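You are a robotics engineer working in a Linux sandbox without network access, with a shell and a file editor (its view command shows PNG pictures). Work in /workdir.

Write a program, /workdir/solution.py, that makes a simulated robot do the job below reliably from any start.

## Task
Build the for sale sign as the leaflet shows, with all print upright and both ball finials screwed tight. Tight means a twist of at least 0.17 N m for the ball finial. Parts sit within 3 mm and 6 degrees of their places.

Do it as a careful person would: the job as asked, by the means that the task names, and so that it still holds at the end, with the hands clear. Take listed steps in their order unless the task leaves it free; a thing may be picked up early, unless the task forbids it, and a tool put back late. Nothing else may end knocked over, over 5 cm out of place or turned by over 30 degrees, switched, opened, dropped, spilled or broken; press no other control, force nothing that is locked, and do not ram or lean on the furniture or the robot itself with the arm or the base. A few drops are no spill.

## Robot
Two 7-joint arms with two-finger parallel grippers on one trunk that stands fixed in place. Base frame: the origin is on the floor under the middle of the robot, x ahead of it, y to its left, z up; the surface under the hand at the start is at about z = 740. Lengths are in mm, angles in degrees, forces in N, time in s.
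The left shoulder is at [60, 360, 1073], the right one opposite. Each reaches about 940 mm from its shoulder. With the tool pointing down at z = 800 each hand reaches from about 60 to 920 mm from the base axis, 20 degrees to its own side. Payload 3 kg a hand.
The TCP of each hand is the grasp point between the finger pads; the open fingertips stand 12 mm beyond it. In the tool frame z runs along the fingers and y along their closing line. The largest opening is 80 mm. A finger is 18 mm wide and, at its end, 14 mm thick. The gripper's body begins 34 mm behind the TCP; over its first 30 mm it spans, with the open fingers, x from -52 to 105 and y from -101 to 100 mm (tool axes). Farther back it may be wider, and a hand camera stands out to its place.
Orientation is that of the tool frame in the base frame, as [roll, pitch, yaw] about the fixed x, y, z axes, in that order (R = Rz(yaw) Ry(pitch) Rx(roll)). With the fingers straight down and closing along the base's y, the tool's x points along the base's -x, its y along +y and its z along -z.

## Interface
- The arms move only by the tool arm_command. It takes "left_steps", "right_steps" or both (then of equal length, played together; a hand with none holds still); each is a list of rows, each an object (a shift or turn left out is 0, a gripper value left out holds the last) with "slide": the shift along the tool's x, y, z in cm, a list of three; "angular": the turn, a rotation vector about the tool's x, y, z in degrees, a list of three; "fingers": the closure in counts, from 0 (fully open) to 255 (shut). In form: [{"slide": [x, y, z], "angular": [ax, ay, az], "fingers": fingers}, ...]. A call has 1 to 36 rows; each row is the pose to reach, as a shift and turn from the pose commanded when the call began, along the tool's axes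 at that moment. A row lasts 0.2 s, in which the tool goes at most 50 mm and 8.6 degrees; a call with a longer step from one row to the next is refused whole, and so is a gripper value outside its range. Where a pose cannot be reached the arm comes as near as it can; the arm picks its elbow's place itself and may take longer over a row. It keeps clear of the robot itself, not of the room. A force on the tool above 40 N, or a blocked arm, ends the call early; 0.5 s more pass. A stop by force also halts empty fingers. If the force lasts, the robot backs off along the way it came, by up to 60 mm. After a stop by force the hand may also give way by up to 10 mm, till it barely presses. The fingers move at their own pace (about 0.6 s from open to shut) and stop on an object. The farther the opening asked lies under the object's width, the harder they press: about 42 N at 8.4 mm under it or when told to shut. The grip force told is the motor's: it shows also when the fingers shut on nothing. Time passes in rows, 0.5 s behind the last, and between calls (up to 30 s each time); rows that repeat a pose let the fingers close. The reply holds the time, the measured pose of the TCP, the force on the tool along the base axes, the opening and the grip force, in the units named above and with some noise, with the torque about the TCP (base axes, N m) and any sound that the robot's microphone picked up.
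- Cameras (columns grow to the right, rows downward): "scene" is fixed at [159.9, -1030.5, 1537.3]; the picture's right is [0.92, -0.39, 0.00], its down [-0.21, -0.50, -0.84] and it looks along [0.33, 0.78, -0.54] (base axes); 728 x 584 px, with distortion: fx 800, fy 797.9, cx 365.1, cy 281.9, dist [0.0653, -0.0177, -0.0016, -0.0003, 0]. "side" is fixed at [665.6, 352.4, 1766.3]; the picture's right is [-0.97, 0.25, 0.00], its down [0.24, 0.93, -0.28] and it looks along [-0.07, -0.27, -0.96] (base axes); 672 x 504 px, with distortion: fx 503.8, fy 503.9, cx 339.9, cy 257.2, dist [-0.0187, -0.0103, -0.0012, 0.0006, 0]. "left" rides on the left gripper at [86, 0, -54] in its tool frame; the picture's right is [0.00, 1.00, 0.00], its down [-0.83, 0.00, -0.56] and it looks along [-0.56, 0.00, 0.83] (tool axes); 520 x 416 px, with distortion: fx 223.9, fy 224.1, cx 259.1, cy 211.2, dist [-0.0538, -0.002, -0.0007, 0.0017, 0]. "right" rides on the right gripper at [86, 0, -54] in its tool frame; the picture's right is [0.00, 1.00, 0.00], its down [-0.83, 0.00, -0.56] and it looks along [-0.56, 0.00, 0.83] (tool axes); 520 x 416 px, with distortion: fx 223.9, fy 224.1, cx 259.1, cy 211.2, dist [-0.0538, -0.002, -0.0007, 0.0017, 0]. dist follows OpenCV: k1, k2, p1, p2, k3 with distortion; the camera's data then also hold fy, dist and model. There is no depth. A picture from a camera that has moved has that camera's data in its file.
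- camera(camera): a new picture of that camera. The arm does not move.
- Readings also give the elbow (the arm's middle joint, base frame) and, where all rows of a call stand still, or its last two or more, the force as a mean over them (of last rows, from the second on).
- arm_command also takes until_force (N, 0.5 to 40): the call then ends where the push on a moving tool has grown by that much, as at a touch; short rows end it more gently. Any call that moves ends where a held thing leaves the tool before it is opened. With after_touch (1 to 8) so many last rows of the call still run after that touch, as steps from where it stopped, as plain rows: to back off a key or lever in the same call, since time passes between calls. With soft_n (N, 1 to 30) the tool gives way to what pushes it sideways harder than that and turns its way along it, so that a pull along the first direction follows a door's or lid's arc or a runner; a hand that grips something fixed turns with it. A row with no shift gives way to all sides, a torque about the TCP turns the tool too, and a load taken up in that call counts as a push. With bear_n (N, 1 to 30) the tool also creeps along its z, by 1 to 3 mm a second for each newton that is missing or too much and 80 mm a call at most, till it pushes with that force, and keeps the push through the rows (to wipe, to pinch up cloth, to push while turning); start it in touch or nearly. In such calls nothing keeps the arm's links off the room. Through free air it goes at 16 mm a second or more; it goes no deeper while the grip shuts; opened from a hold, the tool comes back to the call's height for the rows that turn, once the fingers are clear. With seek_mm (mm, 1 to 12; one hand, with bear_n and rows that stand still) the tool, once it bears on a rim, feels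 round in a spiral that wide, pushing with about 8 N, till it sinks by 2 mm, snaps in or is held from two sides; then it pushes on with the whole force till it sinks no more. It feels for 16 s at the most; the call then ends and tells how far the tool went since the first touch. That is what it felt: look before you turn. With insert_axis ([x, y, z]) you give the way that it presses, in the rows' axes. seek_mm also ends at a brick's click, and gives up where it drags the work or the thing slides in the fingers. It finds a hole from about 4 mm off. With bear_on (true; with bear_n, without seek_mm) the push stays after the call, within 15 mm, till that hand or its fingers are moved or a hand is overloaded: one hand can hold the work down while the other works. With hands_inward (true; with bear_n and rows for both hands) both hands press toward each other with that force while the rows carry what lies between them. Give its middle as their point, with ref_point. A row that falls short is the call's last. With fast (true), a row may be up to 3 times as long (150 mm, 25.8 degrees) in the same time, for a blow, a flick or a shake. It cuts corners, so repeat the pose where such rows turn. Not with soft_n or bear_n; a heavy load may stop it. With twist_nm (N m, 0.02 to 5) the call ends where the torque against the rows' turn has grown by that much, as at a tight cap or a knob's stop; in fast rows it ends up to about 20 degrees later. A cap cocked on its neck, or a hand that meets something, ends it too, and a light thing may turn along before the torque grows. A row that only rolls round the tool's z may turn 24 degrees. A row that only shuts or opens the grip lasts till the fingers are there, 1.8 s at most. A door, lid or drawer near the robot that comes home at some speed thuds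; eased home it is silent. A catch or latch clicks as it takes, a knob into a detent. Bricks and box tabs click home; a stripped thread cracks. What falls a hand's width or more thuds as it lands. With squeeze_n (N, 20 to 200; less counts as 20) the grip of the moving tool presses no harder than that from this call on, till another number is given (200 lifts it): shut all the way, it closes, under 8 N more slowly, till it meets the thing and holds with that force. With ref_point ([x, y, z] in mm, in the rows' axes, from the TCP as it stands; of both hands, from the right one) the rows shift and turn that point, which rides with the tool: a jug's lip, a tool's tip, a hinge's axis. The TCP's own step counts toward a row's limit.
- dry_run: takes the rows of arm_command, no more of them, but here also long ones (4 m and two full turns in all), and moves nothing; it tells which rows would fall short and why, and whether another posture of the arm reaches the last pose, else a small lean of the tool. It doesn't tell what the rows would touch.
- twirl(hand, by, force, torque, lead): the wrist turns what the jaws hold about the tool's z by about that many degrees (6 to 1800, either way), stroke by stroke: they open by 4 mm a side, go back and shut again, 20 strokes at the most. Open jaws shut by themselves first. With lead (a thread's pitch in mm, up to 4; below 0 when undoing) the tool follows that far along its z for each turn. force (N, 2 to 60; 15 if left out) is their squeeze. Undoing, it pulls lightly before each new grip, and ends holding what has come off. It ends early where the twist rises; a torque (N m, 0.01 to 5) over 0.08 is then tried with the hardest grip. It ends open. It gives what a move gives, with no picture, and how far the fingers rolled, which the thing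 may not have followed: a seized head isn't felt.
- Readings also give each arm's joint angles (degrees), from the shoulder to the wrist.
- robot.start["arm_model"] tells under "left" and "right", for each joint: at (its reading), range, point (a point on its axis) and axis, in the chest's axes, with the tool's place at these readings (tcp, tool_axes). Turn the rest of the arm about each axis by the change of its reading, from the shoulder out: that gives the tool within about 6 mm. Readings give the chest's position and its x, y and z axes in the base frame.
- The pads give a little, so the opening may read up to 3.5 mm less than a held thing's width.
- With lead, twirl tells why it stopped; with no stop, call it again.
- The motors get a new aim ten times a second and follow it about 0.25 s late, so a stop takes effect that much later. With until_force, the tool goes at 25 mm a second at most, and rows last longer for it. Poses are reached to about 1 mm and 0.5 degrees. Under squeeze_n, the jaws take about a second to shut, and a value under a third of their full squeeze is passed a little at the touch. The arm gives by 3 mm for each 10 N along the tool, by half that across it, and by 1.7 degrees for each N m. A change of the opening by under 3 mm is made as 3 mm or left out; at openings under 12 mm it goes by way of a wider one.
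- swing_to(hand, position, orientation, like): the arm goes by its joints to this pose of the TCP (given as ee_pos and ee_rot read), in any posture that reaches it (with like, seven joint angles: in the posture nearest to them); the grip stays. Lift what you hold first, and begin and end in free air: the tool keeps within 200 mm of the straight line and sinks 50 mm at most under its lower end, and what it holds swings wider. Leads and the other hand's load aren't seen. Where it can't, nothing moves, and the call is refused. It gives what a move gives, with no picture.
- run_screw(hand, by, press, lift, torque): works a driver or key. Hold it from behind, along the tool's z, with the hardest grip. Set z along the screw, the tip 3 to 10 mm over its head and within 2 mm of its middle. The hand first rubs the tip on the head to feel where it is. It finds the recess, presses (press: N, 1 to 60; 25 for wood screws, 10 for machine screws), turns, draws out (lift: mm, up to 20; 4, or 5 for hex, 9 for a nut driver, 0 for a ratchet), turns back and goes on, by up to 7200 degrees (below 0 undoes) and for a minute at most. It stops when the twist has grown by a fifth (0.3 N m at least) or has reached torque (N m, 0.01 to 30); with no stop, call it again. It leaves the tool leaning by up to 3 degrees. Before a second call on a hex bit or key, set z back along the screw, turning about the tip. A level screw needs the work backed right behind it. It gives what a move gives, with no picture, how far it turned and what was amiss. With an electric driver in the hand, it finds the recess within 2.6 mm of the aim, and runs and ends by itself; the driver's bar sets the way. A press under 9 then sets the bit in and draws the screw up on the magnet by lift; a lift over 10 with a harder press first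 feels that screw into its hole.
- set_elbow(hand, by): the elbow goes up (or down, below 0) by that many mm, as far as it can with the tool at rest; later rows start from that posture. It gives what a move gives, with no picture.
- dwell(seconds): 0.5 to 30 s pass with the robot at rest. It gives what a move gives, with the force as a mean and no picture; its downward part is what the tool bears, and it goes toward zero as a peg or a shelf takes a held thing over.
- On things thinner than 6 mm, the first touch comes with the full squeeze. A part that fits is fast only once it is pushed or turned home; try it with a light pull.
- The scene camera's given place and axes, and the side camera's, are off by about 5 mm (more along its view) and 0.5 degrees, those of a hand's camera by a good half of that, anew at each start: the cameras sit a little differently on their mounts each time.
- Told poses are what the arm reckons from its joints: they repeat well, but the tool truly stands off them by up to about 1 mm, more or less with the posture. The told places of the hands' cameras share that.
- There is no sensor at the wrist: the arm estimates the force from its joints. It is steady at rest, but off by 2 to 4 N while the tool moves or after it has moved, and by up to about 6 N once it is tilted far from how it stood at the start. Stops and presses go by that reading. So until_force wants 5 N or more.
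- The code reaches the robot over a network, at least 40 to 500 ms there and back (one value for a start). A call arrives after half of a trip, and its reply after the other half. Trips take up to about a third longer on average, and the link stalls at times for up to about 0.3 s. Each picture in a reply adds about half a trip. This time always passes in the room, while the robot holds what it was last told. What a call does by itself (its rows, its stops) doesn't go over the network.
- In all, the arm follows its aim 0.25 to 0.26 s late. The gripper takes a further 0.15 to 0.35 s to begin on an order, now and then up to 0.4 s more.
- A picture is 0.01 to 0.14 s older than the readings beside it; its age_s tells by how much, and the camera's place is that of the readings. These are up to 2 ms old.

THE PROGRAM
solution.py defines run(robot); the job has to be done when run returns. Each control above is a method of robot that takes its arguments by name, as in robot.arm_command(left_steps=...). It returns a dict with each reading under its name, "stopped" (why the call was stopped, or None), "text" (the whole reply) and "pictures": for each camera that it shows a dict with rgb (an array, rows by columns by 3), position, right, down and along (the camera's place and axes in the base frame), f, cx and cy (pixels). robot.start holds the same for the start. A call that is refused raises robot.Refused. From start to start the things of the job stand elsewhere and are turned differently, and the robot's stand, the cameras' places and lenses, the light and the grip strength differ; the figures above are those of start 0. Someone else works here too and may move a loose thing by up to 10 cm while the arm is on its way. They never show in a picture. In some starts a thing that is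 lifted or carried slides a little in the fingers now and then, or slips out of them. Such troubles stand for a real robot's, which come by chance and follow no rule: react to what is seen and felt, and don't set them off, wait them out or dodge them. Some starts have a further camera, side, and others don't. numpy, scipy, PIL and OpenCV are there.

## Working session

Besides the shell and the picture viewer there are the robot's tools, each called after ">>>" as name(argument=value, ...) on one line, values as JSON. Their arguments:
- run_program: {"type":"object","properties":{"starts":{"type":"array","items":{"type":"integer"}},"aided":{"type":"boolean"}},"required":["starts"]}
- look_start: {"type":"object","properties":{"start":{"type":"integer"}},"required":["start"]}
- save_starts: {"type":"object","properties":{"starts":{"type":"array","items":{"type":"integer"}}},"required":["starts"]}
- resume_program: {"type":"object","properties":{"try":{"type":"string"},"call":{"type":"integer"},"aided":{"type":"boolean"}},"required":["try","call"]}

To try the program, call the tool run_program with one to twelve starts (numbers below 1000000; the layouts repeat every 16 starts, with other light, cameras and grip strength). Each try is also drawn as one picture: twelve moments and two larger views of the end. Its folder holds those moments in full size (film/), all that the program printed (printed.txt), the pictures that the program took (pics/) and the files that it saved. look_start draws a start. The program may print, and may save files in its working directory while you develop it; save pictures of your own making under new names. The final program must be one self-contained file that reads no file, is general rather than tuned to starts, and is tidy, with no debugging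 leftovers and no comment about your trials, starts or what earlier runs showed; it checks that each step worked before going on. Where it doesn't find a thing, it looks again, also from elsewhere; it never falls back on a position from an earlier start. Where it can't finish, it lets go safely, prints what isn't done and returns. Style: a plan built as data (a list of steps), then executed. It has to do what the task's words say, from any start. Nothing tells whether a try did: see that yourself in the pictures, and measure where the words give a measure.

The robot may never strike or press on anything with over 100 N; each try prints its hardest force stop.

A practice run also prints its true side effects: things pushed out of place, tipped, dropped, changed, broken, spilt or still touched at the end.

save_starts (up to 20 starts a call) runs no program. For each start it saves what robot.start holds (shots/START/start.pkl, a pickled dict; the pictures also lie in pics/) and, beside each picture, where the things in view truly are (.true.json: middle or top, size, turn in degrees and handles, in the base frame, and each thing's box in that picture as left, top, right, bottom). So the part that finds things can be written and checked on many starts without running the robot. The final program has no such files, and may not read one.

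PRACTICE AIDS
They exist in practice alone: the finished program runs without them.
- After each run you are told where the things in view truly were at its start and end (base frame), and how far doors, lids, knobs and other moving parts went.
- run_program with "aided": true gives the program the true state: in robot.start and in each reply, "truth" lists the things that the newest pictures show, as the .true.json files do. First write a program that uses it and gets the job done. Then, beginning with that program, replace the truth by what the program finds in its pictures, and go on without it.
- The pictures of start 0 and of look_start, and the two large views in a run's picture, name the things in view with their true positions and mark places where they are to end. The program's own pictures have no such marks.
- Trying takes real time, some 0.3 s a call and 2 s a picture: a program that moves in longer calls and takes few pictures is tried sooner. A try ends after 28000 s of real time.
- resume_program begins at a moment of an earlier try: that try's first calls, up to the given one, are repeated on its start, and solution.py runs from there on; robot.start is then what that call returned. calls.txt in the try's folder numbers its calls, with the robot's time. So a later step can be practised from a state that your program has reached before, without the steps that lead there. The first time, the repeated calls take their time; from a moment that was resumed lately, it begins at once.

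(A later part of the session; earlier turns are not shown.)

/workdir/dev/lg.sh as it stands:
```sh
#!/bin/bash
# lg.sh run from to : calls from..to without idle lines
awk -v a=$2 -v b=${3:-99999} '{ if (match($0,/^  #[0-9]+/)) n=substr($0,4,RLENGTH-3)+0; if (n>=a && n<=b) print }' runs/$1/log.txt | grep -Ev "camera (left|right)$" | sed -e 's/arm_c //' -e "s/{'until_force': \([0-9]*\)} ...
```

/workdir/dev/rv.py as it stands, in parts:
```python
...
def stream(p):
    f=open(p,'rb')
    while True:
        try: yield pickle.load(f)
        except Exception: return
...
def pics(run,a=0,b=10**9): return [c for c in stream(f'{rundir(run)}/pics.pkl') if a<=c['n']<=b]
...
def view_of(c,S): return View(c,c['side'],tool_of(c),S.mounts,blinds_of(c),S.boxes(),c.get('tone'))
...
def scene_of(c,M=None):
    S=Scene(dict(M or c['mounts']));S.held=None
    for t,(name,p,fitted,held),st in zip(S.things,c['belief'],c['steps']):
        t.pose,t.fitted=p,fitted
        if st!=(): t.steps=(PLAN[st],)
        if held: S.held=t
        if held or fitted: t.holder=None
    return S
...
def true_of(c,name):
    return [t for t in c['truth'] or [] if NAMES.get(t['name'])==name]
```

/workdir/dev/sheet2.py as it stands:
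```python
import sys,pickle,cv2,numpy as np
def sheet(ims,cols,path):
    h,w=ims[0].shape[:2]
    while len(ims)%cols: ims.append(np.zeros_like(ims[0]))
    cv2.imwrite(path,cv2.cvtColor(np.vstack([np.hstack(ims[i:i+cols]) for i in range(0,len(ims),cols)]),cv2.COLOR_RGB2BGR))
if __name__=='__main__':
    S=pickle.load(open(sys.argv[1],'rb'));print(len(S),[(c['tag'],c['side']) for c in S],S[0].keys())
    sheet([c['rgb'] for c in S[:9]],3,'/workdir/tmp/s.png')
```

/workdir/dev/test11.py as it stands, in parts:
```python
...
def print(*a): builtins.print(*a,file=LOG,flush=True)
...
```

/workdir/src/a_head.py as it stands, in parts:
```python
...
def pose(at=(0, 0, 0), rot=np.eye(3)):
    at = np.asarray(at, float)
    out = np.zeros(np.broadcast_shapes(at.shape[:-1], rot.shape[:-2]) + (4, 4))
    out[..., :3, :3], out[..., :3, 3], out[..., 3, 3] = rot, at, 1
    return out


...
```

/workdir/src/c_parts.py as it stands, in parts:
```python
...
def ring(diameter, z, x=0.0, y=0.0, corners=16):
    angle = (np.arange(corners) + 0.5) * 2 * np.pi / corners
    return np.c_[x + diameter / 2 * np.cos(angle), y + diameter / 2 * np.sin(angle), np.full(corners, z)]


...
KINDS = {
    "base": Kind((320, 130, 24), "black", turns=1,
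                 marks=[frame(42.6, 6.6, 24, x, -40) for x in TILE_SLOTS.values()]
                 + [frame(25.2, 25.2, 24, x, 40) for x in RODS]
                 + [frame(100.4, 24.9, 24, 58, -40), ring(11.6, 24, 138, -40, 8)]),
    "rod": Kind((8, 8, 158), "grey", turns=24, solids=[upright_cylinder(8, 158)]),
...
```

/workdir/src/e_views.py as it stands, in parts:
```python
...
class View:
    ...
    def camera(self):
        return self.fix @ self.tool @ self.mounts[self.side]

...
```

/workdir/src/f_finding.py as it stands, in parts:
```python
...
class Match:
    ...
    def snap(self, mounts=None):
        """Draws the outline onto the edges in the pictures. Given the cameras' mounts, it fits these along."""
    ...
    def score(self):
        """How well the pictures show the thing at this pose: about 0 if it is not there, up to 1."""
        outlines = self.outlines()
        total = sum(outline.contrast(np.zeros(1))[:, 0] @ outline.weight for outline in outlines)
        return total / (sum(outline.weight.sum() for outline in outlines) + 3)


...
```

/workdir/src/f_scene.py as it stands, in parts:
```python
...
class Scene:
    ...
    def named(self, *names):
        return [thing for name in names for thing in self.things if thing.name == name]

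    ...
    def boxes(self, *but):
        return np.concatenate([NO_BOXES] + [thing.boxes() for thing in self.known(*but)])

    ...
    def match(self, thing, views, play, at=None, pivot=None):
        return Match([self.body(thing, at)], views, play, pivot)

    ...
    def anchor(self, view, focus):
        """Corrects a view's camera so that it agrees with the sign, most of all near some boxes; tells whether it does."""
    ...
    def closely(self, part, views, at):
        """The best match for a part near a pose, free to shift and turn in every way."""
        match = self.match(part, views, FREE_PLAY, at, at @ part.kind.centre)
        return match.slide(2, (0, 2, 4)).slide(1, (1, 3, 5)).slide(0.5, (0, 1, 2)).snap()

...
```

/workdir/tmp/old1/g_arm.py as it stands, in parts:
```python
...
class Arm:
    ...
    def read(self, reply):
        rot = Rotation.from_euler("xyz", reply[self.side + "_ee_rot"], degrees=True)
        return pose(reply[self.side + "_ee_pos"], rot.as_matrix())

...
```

```bash
cd /workdir; cat > /tmp/pen5.py <<'E'
exec(open('/workdir/dev/rv.py').read())
np.set_printoptions(precision=2)
G=[]
for run,nss in (('018_start74',((987,988),(1008,1012,1016))),('018_start78',((816,820,824),)),('018_start77',((760,764,768),)),('018_start76',((1011,1015,1019),)),('018_start75',((841,845,849),))):
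  for ns in nss:
    V=[]
    for c in pics(run,min(ns),max(ns)):
      if c['n'] in ns:
        S=scene_of(c);v=view_of(c,S);p=S.named('pen')[0]
        if S.anchor(v,p.boxes()): V.append(v)
    G.append((S,p,V))
def prof(pr): return [np.vstack([ring(d,z) for d,z in pr])]
for name,pr in {'a':[(10.5,31),(11,40),(8.6,116),(5,118)],'b':[(10.5,31),(11,40),(8.6,118),(5,120)],'c':[(10.5,31),(11,50),(9,117),(6,119)],'d':[(10,31),(11,50),(8.4,119)],'e':[(10,28),(10.5,60),(8.6,118)],'f':[(9.5,31),(10.5,55),(8.8,116),(6,118.5)]}.items():
    KINDS['pen'].solids=prof(pr);R=[]
    for S,p,V in G:
        near=S.match(p,V,np.full(6,.6),p.pose,p.pose@p.kind.centre).snap();m=S.closely(p,V,p.pose)
        R.append([near.support,m.support,m.score(),m.agreement,(m.pose-p.pose)[2,3]])
    print(name,np.mean(R,0),np.array(R)[:,4])
E
python3 /tmp/pen5.py
```

```text
a [0.61 0.63 0.88 0.88 1.67] [1.78 1.78 1.09 1.98 1.83 1.58]
b [ 0.61  0.63  0.89  0.88 -0.22] [-0.14 -0.13 -0.72  0.14 -0.1  -0.35]
c [0.63 0.64 0.87 0.89 0.37] [ 0.42  0.44 -0.12  0.68  0.5   0.27]
d [ 0.63  0.65  0.89  0.9  -0.88] [-0.61 -0.89 -1.44 -0.49 -0.78 -1.05]
e [0.62 0.64 0.89 0.89 0.08] [ 0.4   0.06 -0.51  0.38  0.16 -0.03]
f [0.61 0.63 0.87 0.88 0.89] [0.83 1.05 0.26 1.3  1.1  0.8 ]
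```

```bash
cd /workdir; W=260 dev/lg.sh 018_start73 318 400 | grep -Ev "swing|lookout|camera" | cut -c1-260 | head -70
```

```text
 #318 632s r n7 [501, -435, 755.3] F [0, 2, 2.0] o 48.0 u8 
 #319 633s r n1 [501, -435, 755.4] F [1, 1, 2.0] o 23.2 {'f': 0} 
 #320 635s r n1 [501, -434, 780.4] F [1, 2, -0.4] o 23.2 u15 
 #321 638s r n9 [500, -435, 1100.3] F [1, 2, 0.5] o 23.2 
MOVE ('seat', 2, 45, None)
 #323 644s r n3 [658, -176, 988.5] F [2, 2, -0.7] o 23.2 
 #324 646s r n2 [658, -177, 945.1] F [1, 1, -0.4] o 23.2 u10 
 #325 648s l n1 [330, 599, 1100.0] F [0, -0, 2.8] o 79.5 {'f': 80} 
 #327 652s l n3 [605, -91, 1030.1] F [-0, 0, 2.6] o 79.5 
 anchor right [-1.5 0.2 -0.7] s 0.43 0.92 0.52
 anchor left [ 1.5 -0.3 0. ] s 0.92 0.8 0.78
 anchor right [-0.1 0. -0.7] s 0.41 0.92 0.51
 gauge [-1.5 0.3 1.6] [-0.1 2. 0. ] s 0.65 0.87 0.73
 #330 655s r n1 [658, -177, 937.9] F [1, 1, -0.6] o 23.2 u14 
 anchor right [ 0.3 -0. -0.5] s 0.3 0.91 0.45
 anchor left [ 1. -0.8 0.9] s 0.5 0.86 0.56
 anchor right [ 0. -0. -0.5] s 0.3 0.91 0.45
 gauge [-0.4 -0.5 0.5] [-0. 1.3 0.1] s 0.58 0.83 0.66
 #333 658s r n5 [659, -177, 933.5] F [1, 2, 0.2] o 23.2 u8 
 #334 660s r n7 [659, -177, 928.7] F [2, 1, 0.1] o 23.2 u5 @7: TOUCH
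 poke [0. 0.] 0.0 foot [ 0.3 -0.3 -2.4] -2.3
 anchor right [ 0.5 -0.4 -1. ] s 0.09 0.83 0.32
 anchor left [ 1.3 -1.2 0.6] s 0.57 0.89 0.63
 anchor right [ 0.5 -0.4 -1. ] s 0.09 0.83 0.32
 gauge [0.7 0.4 1. ] [-0. -3.2 0. ] s 0.56 0.7 0.55
 poke [0. 0.] 0.0 foot [ 1.4 0.1 -3.2] -2.5
 #337 664s r n2 [659, -177, 928.7] F [2, 1, 0.5] o 23.2 u6 @2: TOUCH
 sink left -0.1 height 0.0
 #338 665s r n1 [659, -177, 928.7] F [2, 1, 0.1] o 38.2 {'f': 38} 
 #339 667s r n2 [659, -178, 978.9] F [1, 2, 0.3] o 38.2 u20 
 anchor right [ 0.1 -0.2 -0.7] s 0.46 0.94 0.49
 anchor left [ 1.1 -1. 0.8] s 0.68 0.92 0.76
 anchor right [ 0.1 -0. -0.7] s 0.45 0.94 0.5
 #342 670s l n3 [605, -90, 1099.8] F [-0, 0, 0.5] o 79.5 
 seated finial [ 0.4 -0.5 0.2] 3.7 s 0.74 0.85 near 0.65 0.74
 #344 674s r n4 [627, -188, 1099.5] F [1, 2, 0.4] o 38.2 
 #346 679s r n4 [653, -176, 970.0] F [-0, -1, 1.4] o 45.2 {'f': 45} 
 #347 681s r n2 [653, -176, 924.5] F [-1, -0, -0.3] o 45.2 u14 
 #348 745s twirl r n0 [655, -175, 922.3] F [0, -0, 0.2] o 37.4 {'by': 1800, 'force': 20, 'torque': 0.25, 'lead': 1.25} fingers rolled: 1070.0 | strokes: 7
 #349 806s twirl r n0 [655, -175, 919.8] F [-0, -0, 0.5] o 37.1 {'by': 1800, 'force': 20, 'torque': 0.25, 'lead': 1.25} fingers rolled: 880.0 | strokes: 6
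 #350 870s twirl r n0 [655, -175, 919.0] F [0, 0, -0.3] o 36.4 {'by': 1800, 'force': 20, 'torque': 0.25, 'lead': 1.25} fingers rolled: 740.0 | strokes: 7
 #351 940s twirl r n0 [655, -176, 919.4] F [0, 0, -0.9] o 36.3 {'by': 1800, 'force': 20, 'torque': 0.25, 'lead': 1.25} fingers rolled: 900.0 | strokes: 6
 #352 1007s twirl r n0 [655, -176, 919.1] F [0, -0, 0.7] o 36.5 {'by': 1800, 'force': 20, 'torque': 0.25, 'lead': 1.25} fingers rolled: 700.0 | strokes: 7
 #353 1067s twirl r n0 [655, -176, 919.7] F [0, 0, -0.7] o 37.0 {'by': 1800, 'force': 20, 'torque': 0.25, 'lead': 1.25} fingers rolled: 497.0 | strokes: 6
 screwed False [ 1.2 -0.4 -4.8]
 #354 1068s r n1 [655, -176, 919.7] F [0, 0, -0.7] o 44.9 {'f': 45} 
 #355 1070s r n5 [654, -176, 964.4] F [0, -0, -0.5] o 44.9 
TROUBLE the finial is not tight
 #356 1071s r n5 [654, -176, 1099.2] F [0, -0, -0.5] o 44.9 
 #358 1075s r n1 [329, -599, 1099.9] F [-0, -0, -0.3] o 79.9 {'f': 80} 
 #372 1097s l n1 [330, 599, 1099.8] F [-1, -0, 1.2] o 79.5 {'f': 80} 
 follow base (np.float64(0.65), np.float64(0.92), array([1, 1.2]))
 follow rack (np.float64(0.79), np.float64(0.94), array([-0, 0.6]))
 follow stand (np.float64(0.64), np.float64(0.93), array([-0. , -0.2]))
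AWKWARD []
 #387 1129s r n4 [654, -176, 969.9] F [-0, -1, -0.2] o 44.9 {'f': 45} 
 #388 1132s r n2 [655, -176, 924.6] F [0, 0, -0.2] o 44.9 u14 
 #389 1193s twirl r n0 [655, -176, 924.7] F [0, -0, -0.4] o 36.3 {'by': 1800, 'force': 20, 'torque': 0.25, 'lead': 1.25} fingers rolled: 890.0 | strokes: 6
 #390 1262s twirl r n0 [654, -175, 924.9] F [0, -0, 0.0] o 36.1 {'by': 1800, 'force': 20, 'torque': 0.25, 'lead': 1.25} fingers rolled: 900.0 | strokes: 6
 #391 1327s twirl r n0 [654, -177, 925.2] F [-0, -0, -0.4] o 36.1 {'by': 1800, 'force': 20, 'torque': 0.25, 'lead': 1.25} fingers rolled: 720.0 | strokes: 7
 #392 1393s twirl r n0 [654, -175, 924.6] F [0, 0, -0.2] o 36.1 {'by': 1800, 'force': 20, 'torque': 0.25, 'lead': 1.25} fingers rolled: 720.0 | strokes: 7
 #393 1458s twirl r n0 [654, -176, 924.8] F [-0, -0, -0.8] o 36.1 {'by': 1800, 'force': 20, 'torque': 0.25, 'lead': 1.25} fingers rolled: 642.0 | strokes: 6
 #394 1526s twirl r n0 [654, -177, 925.9] F [0, -1, 0.9] o 37.1 {'by': 1800, 'force': 20, 'torque': 0.25, 'lead': 1.25} fingers rolled: 630.0 | strokes: 8
 screwed False [-0.7 -0.9 1.4]
 #395 1527s r n1 [654, -177, 925.9] F [0, -1, 1.0] o 45.1 {'f': 45} 
 #396 1528s r n5 [654, -176, 970.9] F [0, -0, -0.3] o 45.1 
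TROUBLE the finial is not tight
 #397 1530s r n5 [654, -177, 1099.7] F [0, 0, -0.7] o 45.1 
 #399 1535s r n1 [330, -599, 1099.8] F [0, -0, -0.5] o 79.9 {'f': 80} 
```

```bash
cd /workdir; grep -E "^  #(348|349|350|389|394) " runs/018_start73/log.txt | cut -c100-900;  grep -E "twirl" runs/018_start73/log.txt | tail -n +13 | cut -c1-500; python3 - <<'E'
exec(open('/workdir/dev/rv.py').read())
for c in pics('018_start73',325,500):
    t=[x for x in true_of(c,'finial') if x['centre'][2]>900]
    if t: print(c['n'],[(x['centre'],x['tilt'],x['yaw']) for x in t])
E
grep -h twirl runs/01[78]_*/log.txt | grep -v "^  #3[4-9]. 1\?[0-9]*s twirl r n0 \[65[45]" | sed -e 's/.*lead.: 1.25}//' | cut -c1-200 | head -40
```

```text
torque': 0.25, 'lead': 1.25} fingers rolled: 1070.0 | strokes: 7
'torque': 0.25, 'lead': 1.25} fingers rolled: 880.0 | strokes: 6
torque': 0.25, 'lead': 1.25} fingers rolled: 740.0 | strokes: 7
 'torque': 0.25, 'lead': 1.25} fingers rolled: 890.0 | strokes: 6
'torque': 0.25, 'lead': 1.25} fingers rolled: 630.0 | strokes: 8
  #430 1653s twirl r n0 [654.5, -177.5, 924.9] F [0.3, -0.5, -0.3] o 37.1 {'by': 1800, 'force': 20, 'torque': 0.25, 'lead': 1.25} fingers rolled: 890.0 | strokes: 6
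  #431 1690s twirl r n0 [654.7, -176.8, 925.1] F [0.0, 0.0, 0.5] o 36.0 {'by': 1800, 'force': 20, 'torque': 0.25, 'lead': 1.25} fingers rolled: 182.0 | strokes: 4 | stopped: the twist at the wrist rose to the torque asked for
  #487 1850s twirl l n0 [659.0, -1.2, 921.1] F [-1.8, 0.4, 2.4] o 37.5 {'by': 1800, 'force': 20, 'torque': 0.25, 'lead': 1.25} fingers rolled: 1060.0 | strokes: 7
  #488 1911s twirl l n0 [658.8, -0.6, 918.4] F [-1.8, 1.0, 1.2] o 37.2 {'by': 1800, 'force': 20, 'torque': 0.25, 'lead': 1.25} fingers rolled: 910.0 | strokes: 6
  #489 1974s twirl l n0 [659.3, -0.8, 918.4] F [-0.7, 2.5, 1.1] o 37.1 {'by': 1800, 'force': 20, 'torque': 0.25, 'lead': 1.25} fingers rolled: 482.0 | strokes: 7
  #490 2037s twirl l n0 [659.3, -1.6, 919.9] F [-2.2, -0.1, 2.3] o 36.4 {'by': 1800, 'force': 20, 'torque': 0.25, 'lead': 1.25} fingers rolled: 770.0 | strokes: 6
  #491 2083s twirl l n0 [659.3, -1.3, 919.8] F [-1.0, 0.7, 2.1] o 37.2 {'by': 1800, 'force': 20, 'torque': 0.25, 'lead': 1.25} fingers rolled: 224.0 | strokes: 5 | stopped: the twist at the wrist rose to the torque asked for
328 [([654.0, -176.0, 947.0], 2, -21.0)]
329 [([654.0, -176.0, 947.0], 2, -21.0)]
331 [([654.0, -176.0, 940.0], 0, -21.0)]
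332 [([654.0, -176.0, 940.0], 0, -21.0)]
335 [([655.0, -176.0, 930.0], 0, -23.0)]
336 [([655.0, -176.0, 930.0], 0, -23.0)]
340 [([655.0, -176.0, 930.0], 0, -23.0)]
341 [([655.0, -176.0, 930.0], 0, -23.0)]
360 [([655.0, -176.0, 922.0], 0, -32.0)]
362 [([655.0, -176.0, 922.0], 0, -32.0)]
364 [([655.0, -176.0, 922.0], 0, -32.0)]
366 [([655.0, -176.0, 922.0], 0, -32.0)]
368 [([655.0, -176.0, 922.0], 0, -32.0)]
370 [([655.0, -176.0, 922.0], 0, -32.0)]
374 [([655.0, -176.0, 922.0], 0, -32.0)]
376 [([655.0, -176.0, 922.0], 0, -32.0)]
378 [([655.0, -176.0, 922.0], 0, -32.0)]
380 [([655.0, -176.0, 922.0], 0, -32.0)]
382 [([655.0, -176.0, 922.0], 0, -32.0)]
384 [([655.0, -176.0, 922.0], 0, -32.0)]
401 [([654.0, -177.0, 922.0], 0, -34.0)]
403 [([654.0, -177.0, 922.0], 0, -34.0)]
405 [([654.0, -177.0, 922.0], 0, -34.0)]
407 [([654.0, -177.0, 922.0], 0, -34.0)]
409 [([654.0, -177.0, 922.0], 0, -34.0)]
411 [([654.0, -177.0, 922.0], 0, -34.0)]
415 [([654.0, -177.0, 922.0], 0, -34.0)]
417 [([654.0, -177.0, 922.0], 0, -34.0)]
419 [([654.0, -177.0, 922.0], 0, -34.0)]
421 [([654.0, -177.0, 922.0], 0, -34.0)]
423 [([654.0, -177.0, 922.0], 0, -34.0)]
425 [([654.0, -177.0, 922.0], 0, -34.0)]
438 [([654.0, -177.0, 922.0], 0, -34.0)]
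442 [([654.0, -177.0, 922.0], 0, -34.0)]
446 [([654.0, -177.0, 922.0], 0, -34.0)]
450 [([654.0, -177.0, 922.0], 0, -34.0)]
453 [([654.0, -177.0, 922.0], 0, -34.0)]
465 [([654.0, -177.0, 922.0], 0, -34.0), ([658.0, 0.0, 948.0], 5, -45.0)]
466 [([654.0, -177.0, 922.0], 0, -34.0), ([658.0, 0.0, 948.0], 5, -45.0)]
468 [([654.0, -177.0, 922.0], 0, -34.0), ([659.0, -1.0, 941.0], 2, -44.0)]
469 [([654.0, -177.0, 922.0], 0, -34.0), ([659.0, -1.0, 941.0], 2, -44.0)]
474 [([654.0, -177.0, 922.0], 0, -34.0), ([659.0, -1.0, 930.0], 0, -44.0)]
475 [([654.0, -177.0, 922.0], 0, -34.0), ([659.0, -1.0, 930.0], 0, -44.0)]
479 [([654.0, -177.0, 922.0], 0, -34.0), ([659.0, -1.0, 930.0], 0, -44.0)]
480 [([654.0, -177.0, 922.0], 0, -34.0), ([659.0, -1.0, 930.0], 0, -44.0)]
498 [([654.0, -177.0, 922.0], 0, -34.0), ([659.0, -1.0, 922.0], 0, -54.0)]
 fingers rolled: 1040.0 | strokes: 7
 fingers rolled: 900.0 | strokes: 6
 fingers rolled: 287.0 | strokes: 4 | stopped: the twist at the wrist rose to the torque asked for
 fingers rolled: 1070.0 | strokes: 7
 fingers rolled: 900.0 | strokes: 6
 fingers rolled: 389.0 | strokes: 6 | stopped: the twist at the wrist rose to the torque asked for
 fingers rolled: 1070.0 | strokes: 7
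 fingers rolled: 900.0 | strokes: 6
 fingers rolled: 224.0 | strokes: 4 | stopped: the twist at the wrist rose to the torque asked for
 fingers rolled: 1060.0 | strokes: 7
 fingers rolled: 900.0 | strokes: 6
 fingers rolled: 424.0 | strokes: 8 | stopped: the twist at the wrist rose to the torque asked for
 fingers rolled: 1060.0 | strokes: 7
 fingers rolled: 910.0 | strokes: 6
 fingers rolled: 724.0 | strokes: 8 | stopped: the twist at the wrist rose to the torque asked for
 fingers rolled: 1080.0 | strokes: 7
 fingers rolled: 900.0 | strokes: 6
 fingers rolled: 283.0 | strokes: 4 | stopped: the twist at the wrist rose to the torque asked for
 fingers rolled: 1070.0 | strokes: 7
 fingers rolled: 900.0 | strokes: 6
 fingers rolled: 199.0 | strokes: 5 | stopped: the twist at the wrist rose to the torque asked for
 fingers rolled: 1080.0 | strokes: 7
 fingers rolled: 900.0 | strokes: 6
 fingers rolled: 184.0 | strokes: 4 | stopped: the twist at the wrist rose to the torque asked for
 fingers rolled: 1070.0 | strokes: 7
 fingers rolled: 900.0 | strokes: 6
 fingers rolled: 239.0 | strokes: 4 | stopped: the twist at the wrist rose to the torque asked for
 fingers rolled: 1060.0 | strokes: 7
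 fingers rolled: 900.0 | strokes: 6
 fingers rolled: 545.0 | strokes: 8 | stopped: the twist at the wrist rose to the torque asked for
 fingers rolled: 1060.0 | strokes: 7
 fingers rolled: 900.0 | strokes: 6
 fingers rolled: 584.0 | strokes: 6 | stopped: the twist at the wrist rose to the torque asked for
 fingers rolled: 1060.0 | strokes: 7
 fingers rolled: 900.0 | strokes: 6
 fingers rolled: 540.0 | strokes: 7
 fingers rolled: 720.0 | strokes: 6
 fingers rolled: 497.0 | strokes: 7
 fingers rolled: 841.0 | strokes: 7 | stopped: the twist at the wrist rose to the torque asked for
 fingers rolled: 890.0 | strokes: 6
```

```bash
cd /workdir; grep -n twirl runs/018_start78/log.txt | cut -c1-250; grep -n twirl runs/018_start73/calls.txt | head -4; cp solution.py tmp/sol_keep.py; cat > solution.py <<'E'
import numpy as np
def run(robot):
    st=robot.start
    side=min(('left','right'),key=lambda s:st[s+'_ee_pos'][2])
    def yaw():
        r=robot.camera(camera=side)
        return [(t['centre'],t['yaw']) for t in r['truth'] if 'finial' in t['name'] and t['centre'][2]>900]
    def cmd(rows,**k):
        r=robot.arm_command(**{side+'_steps':rows},**k);return r
    print(side,st[side+'_ee_pos'],st[side+'_ft_torque'],yaw())
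    r=cmd([{'fingers':255}]);r=robot.dwell(seconds=1);print('grip',r[side+'_opening'],r[side+'_gripper_force'],r[side+'_ft_torque'],r[side+'_wrist_force'])
    for i in range(24):
        r=cmd([{'angular':[0,0,1.5]}]*3)
        print(i,r[side+'_ee_rot'],r[side+'_ft_torque'],r['stopped'],[l for l in r['text'].split('\n') if 'sound' in l or 'crack' in l],yaw() if i%2 else '')
        if abs(r[side+'_ft_torque'][2])>0.8: break
E
```

```text
485:  #338 770s twirl r n0 [721.7, -213.1, 921.0] F [1.9, -0.4, -0.7] o 37.4 {'by': 1800, 'force': 20, 'torque': 0.25, 'lead': 1.25} fingers rolled: 1070.0 | strokes: 7
486:  #339 829s twirl r n0 [721.5, -213.4, 918.3] F [1.9, 0.2, 1.3] o 37.4 {'by': 1800, 'force': 20, 'torque': 0.25, 'lead': 1.25} fingers rolled: 900.0 | strokes: 6
487:  #340 907s twirl r n0 [721.3, -212.7, 918.1] F [1.8, -0.9, -0.4] o 37.1 {'by': 1800, 'force': 20, 'torque': 0.25, 'lead': 1.25} fingers rolled: 440.0 | strokes: 9 | stopped: the twist at the wrist rose to the torque asked for
654:  #463 1238s twirl r n0 [729.5, -37.9, 921.2] F [1.7, 0.2, 0.6] o 37.4 {'by': 1800, 'force': 20, 'torque': 0.25, 'lead': 1.25} fingers rolled: 1060.0 | strokes: 7
655:  #464 1298s twirl r n0 [729.2, -37.6, 917.6] F [0.9, -0.1, 0.1] o 37.4 {'by': 1800, 'force': 20, 'torque': 0.25, 'lead': 1.25} fingers rolled: 900.0 | strokes: 6
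656:  #465 1367s twirl r n0 [729.0, -37.3, 917.2] F [0.7, -0.8, -0.3] o 36.4 {'by': 1800, 'force': 20, 'torque': 0.25, 'lead': 1.25} fingers rolled: 438.0 | strokes: 8 | stopped: the twist at the wrist rose to the torque asked for
348:348 745.3 s twirl
349:349 806.0 s twirl
350:350 870.3 s twirl
351:351 940.0 s twirl
```

>>> resume_program(try="runs/018_start78", call=340, aided=true)

```text
start 78: the program ran to its end; ended at 945 s after 39 calls; force stops 0; side effects: sg finial1 is still touched; picture: runs/019_start78/film.png
truly, at the start (base frame, mm): sign base middle [685.0, -123.0, 827.0], turned -93.0 degrees; phone strip middle [672.0, 209.0, 762.0], turned -117.0 degrees; for sale panel middle [726.0, 182.0, 792.0], turned -117.0 degrees; open house plate middle [619.0, 237.0, 765.0], turned -117.0 degrees; green feature tile middle [538.0, 210.0, 769.0], turned -117.0 degrees; teal feature tile middle [593.0, 317.0, 769.0], turned -117.0 degrees; orange feature tile middle [565.0, 264.0, 769.0], turned -117.0 degrees; grooved post middle [770.0, -330.0, 816.0], turned -90.0 degrees; grooved post middle [770.0, -450.0, 816.0], turned -90.0 degrees; top rail middle [460.0, -95.0, 747.0], turned 150.0 degrees; card holder middle [574.0, -357.0, 757.0], turned -90.0 degrees; business card pack middle [451.0, -404.0, 765.0], turned 174.0 degrees; desk pen middle [770.0, -390.0, 806.0], turned -90.0 degrees; ball finial middle [485.0, -320.0, 752.0], turned -142.0 degrees; ball finial middle [876.0, -354.0, 752.0], turned -20.0 degrees; post holder middle [770.0, -390.0, 754.0], turned -90.0 degrees
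truly, at the end (base frame, mm): sign base middle [685.0, -124.0, 827.0], turned -93.0 degrees; phone strip middle [725.0, -126.0, 780.0], turned -92.0 degrees; for sale panel middle [725.0, -125.0, 842.0], turned -93.0 degrees; open house plate middle [619.0, 237.0, 765.0], turned -117.0 degrees; green feature tile middle [538.0, 210.0, 769.0], turned -117.0 degrees; teal feature tile middle [593.0, 317.0, 769.0], turned -117.0 degrees; orange feature tile middle [565.0, 264.0, 769.0], turned -117.0 degrees; grooved post middle [730.0, -38.0, 822.0], turned -93.0 degrees; grooved post middle [721.0, -213.0, 822.0], turned -93.0 degrees; top rail middle [726.0, -125.0, 896.0], turned 87.0 degrees; card holder middle [574.0, -357.0, 757.0], turned -90.0 degrees; business card pack middle [451.0, -404.0, 765.0], turned 174.0 degrees; desk pen middle [770.0, -390.0, 806.0], turned -90.0 degrees; ball finial middle [485.0, -320.0, 752.0], turned -142.0 degrees; ball finial middle [721.0, -213.0, 922.0], turned 134.0 degrees; post holder middle [770.0, -390.0, 754.0], turned -90.0 degrees
right [721.3, -212.7, 917.9] [0.1, -0.01, -0.01] [([721.0, -213.0, 922.0], 134.0)]
grip 23.1 21.4 [0.06, 0.12, 0.01] [1.0, -1.3, 0.6]
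0 [180.0, -0.2, -64.3] [0.07, 0.01, 0.2] None [] 
1 [-180.0, -0.2, -65.9] [0.04, 0.09, 0.12] None [] [([721.0, -213.0, 922.0], 134.0)]
2 [-180.0, -0.2, -67.4] [0.11, 0.0, 0.1] None [] 
3 [-180.0, -0.1, -68.8] [0.12, 0.15, 0.24] None [] [([721.0, -213.0, 922.0], 134.0)]
4 [-180.0, -0.1, -70.3] [0.13, -0.07, 0.11] None [] 
5 [180.0, -0.1, -71.9] [0.2, -0.02, 0.07] None [] [([721.0, -213.0, 922.0], 134.0)]
6 [-180.0, -0.1, -73.4] [0.01, 0.02, 0.08] None [] 
7 [180.0, -0.1, -75.0] [0.0, 0.1, 0.13] None [] [([721.0, -213.0, 922.0], 134.0)]
8 [180.0, -0.1, -76.3] [0.11, 0.02, 0.14] None [] 
9 [180.0, -0.1, -77.9] [0.1, -0.01, 0.04] None [] [([721.0, -213.0, 922.0], 134.0)]
10 [180.0, -0.1, -79.5] [0.1, -0.14, 0.05] None [] 
11 [180.0, -0.1, -81.2] [0.05, 0.09, 0.0] None [] [([721.0, -213.0, 922.0], 134.0)]
12 [180.0, -0.1, -82.6] [0.07, 0.02, 0.05] None [] 
13 [-180.0, -0.1, -84.0] [-0.07, 0.27, 0.01] None [] [([721.0, -213.0, 922.0], 134.0)]
14 [-180.0, -0.1, -85.8] [-0.05, -0.02, -0.14] None [] 
15 [-180.0, -0.1, -86.9] [-0.05, 0.08, 0.11] None [] [([721.0, -213.0, 922.0], 134.0)]
16 [-179.7, -0.3, -88.4] [-0.06, 0.02, 0.16] None [] 
17 [-179.8, -0.3, -89.8] [0.07, 0.06, 0.13] None [] [([721.0, -213.0, 922.0], 134.0)]
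18 [-179.8, -0.3, -91.3] [0.05, -0.05, 0.25] None [] 
19 [-179.9, -0.3, -92.9] [-0.03, -0.05, 0.08] None [] [([721.0, -213.0, 922.0], 134.0)]
20 [-179.9, -0.3, -94.1] [-0.08, 0.21, 0.21] None [] 
21 [-179.8, 0.0, -95.6] [-0.05, 0.38, 0.13] None [] [([721.0, -213.0, 922.0], 134.0)]
22 [-179.9, 0.0, -97.5] [-0.07, 0.22, 0.13] None [] 
23 [-179.9, 0.0, -98.8] [-0.07, 0.07, 0.2] None [] [([721.0, -213.0, 922.0], 134.0)]
```

```bash
cd /workdir; cat > solution.py <<'E'
import numpy as np
def run(robot):
    st=robot.start
    side=min(('left','right'),key=lambda s:st[s+'_ee_pos'][2])
    def yaw():
        r=robot.camera(camera=side)
        return [(t['centre'],t['yaw']) for t in r['truth'] if 'finial' in t['name'] and t['centre'][2]>900]
    def cmd(rows,**k):
        r=robot.arm_command(**{side+'_steps':rows},**k);return r
    def mean(n=12):
        return np.mean([robot.dwell(seconds=0.5)[side+'_ft_torque'][2] for _ in range(n)]).round(3)
    print(side,st[side+'_ee_pos'],mean(),yaw())
    r=cmd([{'fingers':255}]);r=robot.dwell(seconds=1);print('grip',r[side+'_opening'],r[side+'_gripper_force'],mean());print(r['text'])
    r=cmd([{'fingers':100}]);r=cmd([{'fingers':255}],squeeze_n=200);r=robot.dwell(seconds=1);print('grip',r[side+'_opening'],r[side+'_gripper_force'],mean())
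    for i in range(8):
        r=cmd([{'angular':[0,0,4]}]*3)
        print(i,r[side+'_ee_rot'],r[side+'_ft_torque'],r[side+'_gripper_force'],mean(),[l for l in r['text'].split('\n') if 'sound' in l or 'crack' in l],yaw() if i%2 else '')
    for i in range(3):
        r=cmd([{'angular':[0,0,-4]}]*3)
        print(i,r[side+'_ee_rot'],r[side+'_ft_torque'],mean(),[l for l in r['text'].split('\n') if 'sound' in l or 'crack' in l],yaw())
E
```

```text
(no output)
```

>>> resume_program(try="runs/018_start78", call=340, aided=true)

```text
start 78: the program ran to its end; ended at 1130 s after 192 calls; force stops 0; side effects: sg finial1 is still touched; picture: runs/020_start78/film.png
truly, at the start (base frame, mm): sign base middle [685.0, -123.0, 827.0], turned -93.0 degrees; phone strip middle [672.0, 209.0, 762.0], turned -117.0 degrees; for sale panel middle [726.0, 182.0, 792.0], turned -117.0 degrees; open house plate middle [619.0, 237.0, 765.0], turned -117.0 degrees; green feature tile middle [538.0, 210.0, 769.0], turned -117.0 degrees; teal feature tile middle [593.0, 317.0, 769.0], turned -117.0 degrees; orange feature tile middle [565.0, 264.0, 769.0], turned -117.0 degrees; grooved post middle [770.0, -330.0, 816.0], turned -90.0 degrees; grooved post middle [770.0, -450.0, 816.0], turned -90.0 degrees; top rail middle [460.0, -95.0, 747.0], turned 150.0 degrees; card holder middle [574.0, -357.0, 757.0], turned -90.0 degrees; business card pack middle [451.0, -404.0, 765.0], turned 174.0 degrees; desk pen middle [770.0, -390.0, 806.0], turned -90.0 degrees; ball finial middle [485.0, -320.0, 752.0], turned -142.0 degrees; ball finial middle [876.0, -354.0, 752.0], turned -20.0 degrees; post holder middle [770.0, -390.0, 754.0], turned -90.0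 degrees
truly, at the end (base frame, mm): sign base middle [685.0, -124.0, 827.0], turned -93.0 degrees; phone strip middle [725.0, -126.0, 780.0], turned -92.0 degrees; for sale panel middle [725.0, -125.0, 842.0], turned -93.0 degrees; open house plate middle [619.0, 237.0, 765.0], turned -117.0 degrees; green feature tile middle [538.0, 210.0, 769.0], turned -117.0 degrees; teal feature tile middle [593.0, 317.0, 769.0], turned -117.0 degrees; orange feature tile middle [565.0, 264.0, 769.0], turned -117.0 degrees; grooved post middle [729.0, -38.0, 822.0], turned -92.0 degrees; grooved post middle [721.0, -213.0, 822.0], turned -93.0 degrees; top rail middle [726.0, -125.0, 896.0], turned 87.0 degrees; card holder middle [574.0, -357.0, 757.0], turned -90.0 degrees; business card pack middle [451.0, -404.0, 765.0], turned 174.0 degrees; desk pen middle [770.0, -390.0, 806.0], turned -90.0 degrees; ball finial middle [485.0, -320.0, 752.0], turned -142.0 degrees; ball finial middle [721.0, -213.0, 922.0], turned 139.0 degrees; post holder middle [770.0, -390.0, 754.0], turned -90.0 degrees
right [721.3, -212.7, 917.9] -0.005 [([721.0, -213.0, 922.0], 134.0)]
grip 23.1 20.5 0.031
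time: 924.5
left_ee_pos: [330.0, 600.2, 1099.7]
left_ee_rot: [179.9, 0.2, -135.0]
left_wrist_force: [-3.0, -1.0, -0.9]
left_mean force: [-3.06, -1.09, -0.93]
left_ft_torque: [-0.06, -0.2, 0.0]
left_opening: 38.1
left_gripper_force: 0.1
left_joint angles: [-42.9, -34.9, 1.2, 147.7, 0.6, 67.1, 2.8]
left_elbow: [-21.8, 282.0, 1379.1]
right_ee_pos: [721.3, -212.7, 917.9]
right_ee_rot: [180.0, -0.2, -63.1]
right_wrist_force: [1.0, -1.1, -0.2]
right_mean force: [1.9, -0.95, -0.21]
right_ft_torque: [0.14, -0.09, -0.02]
right_opening: 23.1
right_gripper_force: 20.5
right_joint angles: [-5.3, 33.6, 20.8, 96.2, -14.5, 52.8, -95.7]
right_elbow: [300.8, -352.9, 1292.9]
chest position: [-0.0, 0.1, 1073.0]
chest axes: [[1.0, 0.0, 0.0], [0.0, 1.0, 0.0], [0.0, 0.0, 1.0]]
grip 23.1 21.0 0.047
0 [180.0, -0.2, -66.9] [0.18, 0.15, 0.13] 20.7 0.104 [] 
1 [180.0, -0.1, -71.0] [0.2, 0.03, 0.12] 21.3 0.055 [] [([721.0, -213.0, 922.0], 134.0)]
2 [-180.0, -0.2, -75.0] [0.01, 0.33, 0.09] 21.0 0.015 [] 
3 [-180.0, -0.1, -79.0] [0.05, -0.01, -0.01] 21.0 -0.068 [] [([721.0, -213.0, 922.0], 134.0)]
4 [180.0, -0.1, -83.0] [-0.08, 0.22, 0.09] 21.1 -0.005 [] 
5 [-179.7, -0.3, -87.2] [-0.1, 0.25, 0.14] 21.1 -0.023 [] [([721.0, -213.0, 922.0], 135.0)]
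6 [-179.8, -0.2, -91.0] [-0.15, -0.02, 0.0] 21.3 -0.036 [] 
7 [-179.9, -0.3, -94.9] [-0.11, 0.21, 0.1] 21.1 0.058 [] [([721.0, -213.0, 922.0], 134.0)]
0 [-179.9, -0.3, -91.6] [0.09, 0.04, -0.07] 0.083 [] [([721.0, -213.0, 922.0], 134.0)]
1 [180.0, -0.3, -87.5] [0.03, 0.01, -0.23] -0.126 [] [([721.0, -213.0, 922.0], 135.0)]
2 [-179.9, -0.2, -83.3] [0.0, 0.22, -0.01] -0.02 [] [([721.0, -213.0, 922.0], 139.0)]
```

```bash
cd /workdir; python3 - <<'E'
exec(open('/workdir/dev/rv.py').read())
for run in sorted(glob.glob('/workdir/runs/01[78]_*')):
    run=run.split('/')[-1];out={}
    for c in stream(f'/workdir/runs/{run}/pics.pkl'):
        for (name,p,f,held) in c['belief']:
            if held:
                out.setdefault(name,round(max(c['last']['left_gripper_force'],c['last']['right_gripper_force'])))
    print(run,list(out.items()))
E
```

```text
017_start64 [('holder', 26), ('post', 26), ('strip', 26), ('panel', 26)]
017_start65 []
017_start66 [('pack', 39), ('post', 39), ('strip', 39), ('panel', 39), ('rail', 39)]
017_start67 [('post', 37), ('strip', 37), ('panel', 37), ('rail', 37), ('finial', 37), ('plate', 37), ('orange tile', 36), ('teal tile', 37), ('green tile', 37), ('holder', 38)]
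017_start68 [('post', 25), ('strip', 25), ('panel', 25), ('rail', 25), ('finial', 25), ('plate', 25), ('orange tile', 24), ('teal tile', 25), ('green tile', 25), ('holder', 25), ('pack', 25)]
017_start69 [('post', 30), ('strip', 30), ('panel', 30), ('rail', 30), ('finial', 30), ('plate', 30), ('orange tile', 30), ('teal tile', 30)]
017_start70 [('post', 38), ('strip', 38), ('panel', 38), ('rail', 39), ('finial', 38), ('plate', 38), ('orange tile', 37), ('teal tile', 38)]
017_start71 [('post', 26), ('finial', 26), ('strip', 26), ('panel', 26), ('rail', 26), ('plate', 26), ('orange tile', 26)]
018_start72 [('post', 26), ('strip', 26), ('panel', 26), ('rail', 26), ('finial', 26), ('plate', 26), ('orange tile', 26), ('teal tile', 26), ('green tile', 26), ('holder', 26), ('pack', 26), ('pen', 26)]
018_start73 [('post', 25), ('strip', 25), ('panel', 25), ('rail', 25), ('finial', 25), ('plate', 24), ('orange tile', 25), ('teal tile', 25), ('green tile', 25), ('holder', 25), ('pack', 25), ('pen', 25)]
018_start74 [('rail', 35), ('finial', 35), ('post', 35), ('strip', 35), ('panel', 35), ('plate', 35), ('orange tile', 35), ('teal tile', 35), ('green tile', 35), ('holder', 35), ('pack', 35), ('pen', 35)]
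018_start75 [('pack', 40), ('post', 40), ('strip', 40), ('panel', 40), ('rail', 40), ('finial', 40), ('plate', 40), ('orange tile', 39), ('teal tile', 40), ('green tile', 40), ('holder', 40), ('pen', 40)]
018_start76 [('post', 26), ('strip', 26), ('panel', 26), ('rail', 26), ('finial', 26), ('plate', 26), ('orange tile', 26), ('teal tile', 27), ('green tile', 26), ('holder', 26), ('pack', 26), ('pen', 26)]
018_start77 [('post', 29), ('strip', 29), ('panel', 29), ('rail', 29), ('finial', 29), ('plate', 29), ('orange tile', 29), ('teal tile', 29), ('green tile', 29), ('holder', 29), ('pack', 29), ('pen', 29)]
018_start78 [('finial', 21), ('post', 21), ('strip', 21), ('panel', 21), ('rail', 21), ('plate', 21), ('orange tile', 20), ('teal tile', 21), ('green tile', 21), ('holder', 21), ('pack', 21), ('pen', 21)]
```

```bash
cd /workdir; cat > solution.py <<'E'
import numpy as np
def run(robot):
    st=robot.start
    side=min(('left','right'),key=lambda s:st[s+'_ee_pos'][2])
    def yaw():
        r=robot.camera(camera=side)
        return [t['yaw'] for t in r['truth'] if 'finial' in t['name'] and t['centre'][2]>900]
    def cmd(rows,**k):
        r=robot.arm_command(**{side+'_steps':rows},**k);return r
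    for shut in (0,1):
      for step in (3,12):
        out=[]
        for lim in (0.05,0.1,0.15,0.2,0.25,0.3,0.4):
            if shut: cmd([{'fingers':255}])
            y0=robot.dwell(seconds=0.5)[side+'_ee_rot'][2]
            r=cmd([{'angular':[0,0,step*k]} for k in range(1,60//step+1)],twist_nm=lim)
            d=(y0-r[side+'_ee_rot'][2]+180)%360-180
            out.append((lim,round(d),r[side+'_ft_torque'][2],yaw() if shut else ''))
            cmd([{'fingers':130}]);cmd([{'angular':[0,0,-d*k/4]} for k in range(1,5)])
        print(shut,step,out)
    print(r['text'][-400:])
E
```

```text
(no output)
```

>>> resume_program(try="runs/018_start78", call=340, aided=true)

```text
start 78: the program ran to its end; ended at 1104 s after 140 calls; force stops 0; side effects: none; picture: runs/021_start78/film.png
truly, at the start (base frame, mm): sign base middle [685.0, -123.0, 827.0], turned -93.0 degrees; phone strip middle [672.0, 209.0, 762.0], turned -117.0 degrees; for sale panel middle [726.0, 182.0, 792.0], turned -117.0 degrees; open house plate middle [619.0, 237.0, 765.0], turned -117.0 degrees; green feature tile middle [538.0, 210.0, 769.0], turned -117.0 degrees; teal feature tile middle [593.0, 317.0, 769.0], turned -117.0 degrees; orange feature tile middle [565.0, 264.0, 769.0], turned -117.0 degrees; grooved post middle [770.0, -330.0, 816.0], turned -90.0 degrees; grooved post middle [770.0, -450.0, 816.0], turned -90.0 degrees; top rail middle [460.0, -95.0, 747.0], turned 150.0 degrees; card holder middle [574.0, -357.0, 757.0], turned -90.0 degrees; business card pack middle [451.0, -404.0, 765.0], turned 174.0 degrees; desk pen middle [770.0, -390.0, 806.0], turned -90.0 degrees; ball finial middle [485.0, -320.0, 752.0], turned -142.0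 degrees; ball finial middle [876.0, -354.0, 752.0], turned -20.0 degrees; post holder middle [770.0, -390.0, 754.0], turned -90.0 degrees
truly, at the end (base frame, mm): sign base middle [685.0, -124.0, 827.0], turned -93.0 degrees; phone strip middle [725.0, -126.0, 780.0], turned -92.0 degrees; for sale panel middle [725.0, -125.0, 842.0], turned -93.0 degrees; open house plate middle [619.0, 237.0, 765.0], turned -117.0 degrees; green feature tile middle [538.0, 210.0, 769.0], turned -117.0 degrees; teal feature tile middle [593.0, 317.0, 769.0], turned -117.0 degrees; orange feature tile middle [565.0, 264.0, 769.0], turned -117.0 degrees; grooved post middle [730.0, -38.0, 822.0], turned -93.0 degrees; grooved post middle [721.0, -213.0, 822.0], turned -93.0 degrees; top rail middle [726.0, -125.0, 896.0], turned 87.0 degrees; card holder middle [574.0, -357.0, 757.0], turned -90.0 degrees; business card pack middle [451.0, -404.0, 765.0], turned 174.0 degrees; desk pen middle [770.0, -390.0, 806.0], turned -90.0 degrees; ball finial middle [485.0, -320.0, 752.0], turned -142.0 degrees; ball finial middle [721.0, -213.0, 922.0], turned 134.0 degrees; post holder middle [770.0, -390.0, 754.0], turned -90.0 degrees
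0 3 [(0.05, 9, -0.01, ''), (0.1, 11, -0.11, ''), (0.15, 60, -0.05, ''), (0.2, 60, -0.01, ''), (0.25, 60, -0.1, ''), (0.3, 60, -0.01, ''), (0.4, 60, 0.02, '')]
0 12 [(0.05, 19, -0.02, ''), (0.1, 60, -0.06, ''), (0.15, 60, 0.04, ''), (0.2, 60, 0.04, ''), (0.25, 60, 0.01, ''), (0.3, 60, -0.1, ''), (0.4, 60, -0.07, '')]
1 3 [(0.05, 0, -0.07, [134.0]), (0.1, 2, -0.1, [134.0]), (0.15, 1, -0.17, [134.0]), (0.2, 3, -0.09, [134.0]), (0.25, 8, -0.15, [134.0]), (0.3, 60, 0.11, [134.0]), (0.4, 60, 0.06, [134.0])]
1 12 [(0.05, 1, -0.09, [136.0]), (0.1, 1, -0.05, [136.0]), (0.15, 60, 0.11, [134.0]), (0.2, 3, 0.01, [137.0]), (0.25, 60, 0.16, [136.0]), (0.3, 60, -0.01, [136.0]), (0.4, 60, 0.06, [134.0])]
, -0.3, -122.3]
right_wrist_force: [0.1, -1.2, -0.5]
right_ft_torque: [0.11, -0.01, 0.06]
right_opening: 23.1
right_gripper_force: 20.7
right_joint angles: [3.0, 32.4, 11.1, 96.1, -7.9, 52.3, -40.5]
right_elbow: [297.0, -332.0, 1296.1]
right joints allow a turn about the tool's z of: [190.0, -190.0]
chest position: [-0.0, 0.1, 1073.0]
chest axes: [[1.0, 0.0, 0.0], [0.0, 1.0, 0.0], [0.0, 0.0, 1.0]]
```

```bash
cd /workdir; cat > solution.py <<'E'
import numpy as np
def run(robot):
    st=robot.start
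    side=min(('left','right'),key=lambda s:st[s+'_ee_pos'][2])
    def cmd(rows,**k):
        r=robot.arm_command(**{side+'_steps':rows},**k);return r
    z0=st[side+'_ee_pos'][2]
    def to(z):
        d=robot.dwell(seconds=0.5)[side+'_ee_pos'][2]-z
        return cmd([{'slide':[0,0,d/10]}]*2)
    for lim in (6,9,12,15,18,22,26,30):
        cmd([{'fingers':130}]);to(z0+9);r0=cmd([{'fingers':255}])
        r=cmd([{'slide':[0,0,0.1*k]} for k in range(1,13)],until_force=lim)
        print(lim,r0[side+'_opening'],'went',round(r0[side+'_ee_pos'][2]-r[side+'_ee_pos'][2],1),'F',r0[side+'_wrist_force'][2],r[side+'_wrist_force'][2],r['stopped'] and r['stopped'][:30])
    cmd([{'fingers':130}]);to(z0+9);r0=cmd([{'fingers':255}])
    for k in range(8):
        r=cmd([{'slide':[0,0,0.15]}]);print(round(r0[side+'_ee_pos'][2]-r[side+'_ee_pos'][2],1),r[side+'_wrist_force'][2],end=' | ')
    cmd([{'fingers':130}])
E
```

```text
(no output)
```

>>> resume_program(try="runs/018_start78", call=340)

```text
start 78: the program ran to its end; ended at 983 s after 53 calls; force stops 0; side effects: sg rail is still touched; picture: runs/022_start78/film.png
truly, at the start (base frame, mm): sign base middle [685.0, -123.0, 827.0], turned -93.0 degrees; phone strip middle [672.0, 209.0, 762.0], turned -117.0 degrees; for sale panel middle [726.0, 182.0, 792.0], turned -117.0 degrees; open house plate middle [619.0, 237.0, 765.0], turned -117.0 degrees; green feature tile middle [538.0, 210.0, 769.0], turned -117.0 degrees; teal feature tile middle [593.0, 317.0, 769.0], turned -117.0 degrees; orange feature tile middle [565.0, 264.0, 769.0], turned -117.0 degrees; grooved post middle [770.0, -330.0, 816.0], turned -90.0 degrees; grooved post middle [770.0, -450.0, 816.0], turned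 -90.0 degrees; top rail middle [460.0, -95.0, 747.0], turned 150.0 degrees; card holder middle [574.0, -357.0, 757.0], turned -90.0 degrees; business card pack middle [451.0, -404.0, 765.0], turned 174.0 degrees; desk pen middle [770.0, -390.0, 806.0], turned -90.0 degrees; ball finial middle [485.0, -320.0, 752.0], turned -142.0 degrees; ball finial middle [876.0, -354.0, 752.0], turned -20.0 degrees; post holder middle [770.0, -390.0, 754.0], turned -90.0 degrees
truly, at the end (base frame, mm): sign base middle [685.0, -124.0, 827.0], turned -93.0 degrees; phone strip middle [725.0, -126.0, 780.0], turned -92.0 degrees; for sale panel middle [725.0, -125.0, 842.0], turned -93.0 degrees; open house plate middle [619.0, 237.0, 765.0], turned -117.0 degrees; green feature tile middle [538.0, 210.0, 769.0], turned -117.0 degrees; teal feature tile middle [593.0, 317.0, 769.0], turned -117.0 degrees; orange feature tile middle [565.0, 264.0, 769.0], turned -117.0 degrees; grooved post middle [729.0, -38.0, 822.0], turned -93.0 degrees; grooved post middle [721.0, -213.0, 822.0], turned -93.0 degrees; top rail middle [726.0, -125.0, 896.0], turned 87.0 degrees; card holder middle [574.0, -357.0, 757.0], turned -90.0 degrees; business card pack middle [451.0, -404.0, 765.0], turned 174.0 degrees; desk pen middle [770.0, -390.0, 806.0], turned -90.0 degrees; ball finial middle [485.0, -320.0, 752.0], turned -142.0 degrees; ball finial middle [721.0, -213.0, 922.0], turned 133.0 degrees; post holder middle [770.0, -390.0, 754.0], turned -90.0 degrees
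6 23.1 went 0.0 F -0.2 -0.2 stopped in row 5 (right hand):
9 23.1 went 0.0 F -0.1 -0.2 stopped in row 7 (right hand):
12 23.1 went 0.0 F -0.2 -0.3 stopped in row 8 (right hand):
15 23.1 went 1.0 F -0.4 0.1 stopped in row 10 (right hand)
18 23.1 went 1.0 F 0.1 0.7 stopped in row 12 (right hand)
22 23.1 went 0.8 F 0.0 19.6 None
26 23.1 went 0.5 F 0.8 22.6 None
30 23.1 went 0.0 F 0.5 22.6 None
0.0 5.5 | 0.0 8.9 | 0.0 9.8 | 0.0 13.7 | 0.0 15.2 | 0.0 19.2 | 0.0 19.9 | 0.0 23.8 |
```

```bash
cd /workdir; cat > solution.py <<'E'
import numpy as np
def run(robot):
    st=robot.start
    side=min(('left','right'),key=lambda s:st[s+'_ee_pos'][2])
    print(st['text'][-700:])
    def yaw():
        r=robot.camera(camera=side)
        return [t['yaw'] for t in r['truth'] if 'finial' in t['name'] and t['centre'][2]>900]
    for force in (20,60):
      for tq in (0.1,0.14,0.18,0.22,0.26,0.3,0.35,0.4):
        r=robot.twirl(hand=side,by=120,force=force,torque=tq)
        print(force,tq,[l for l in r['text'].split('\n') if l.startswith(('fingers','strokes','stopped'))],r[side+'_ee_pos'],yaw())
    print(r['text'][-300:])
E
```

```text
(no output)
```

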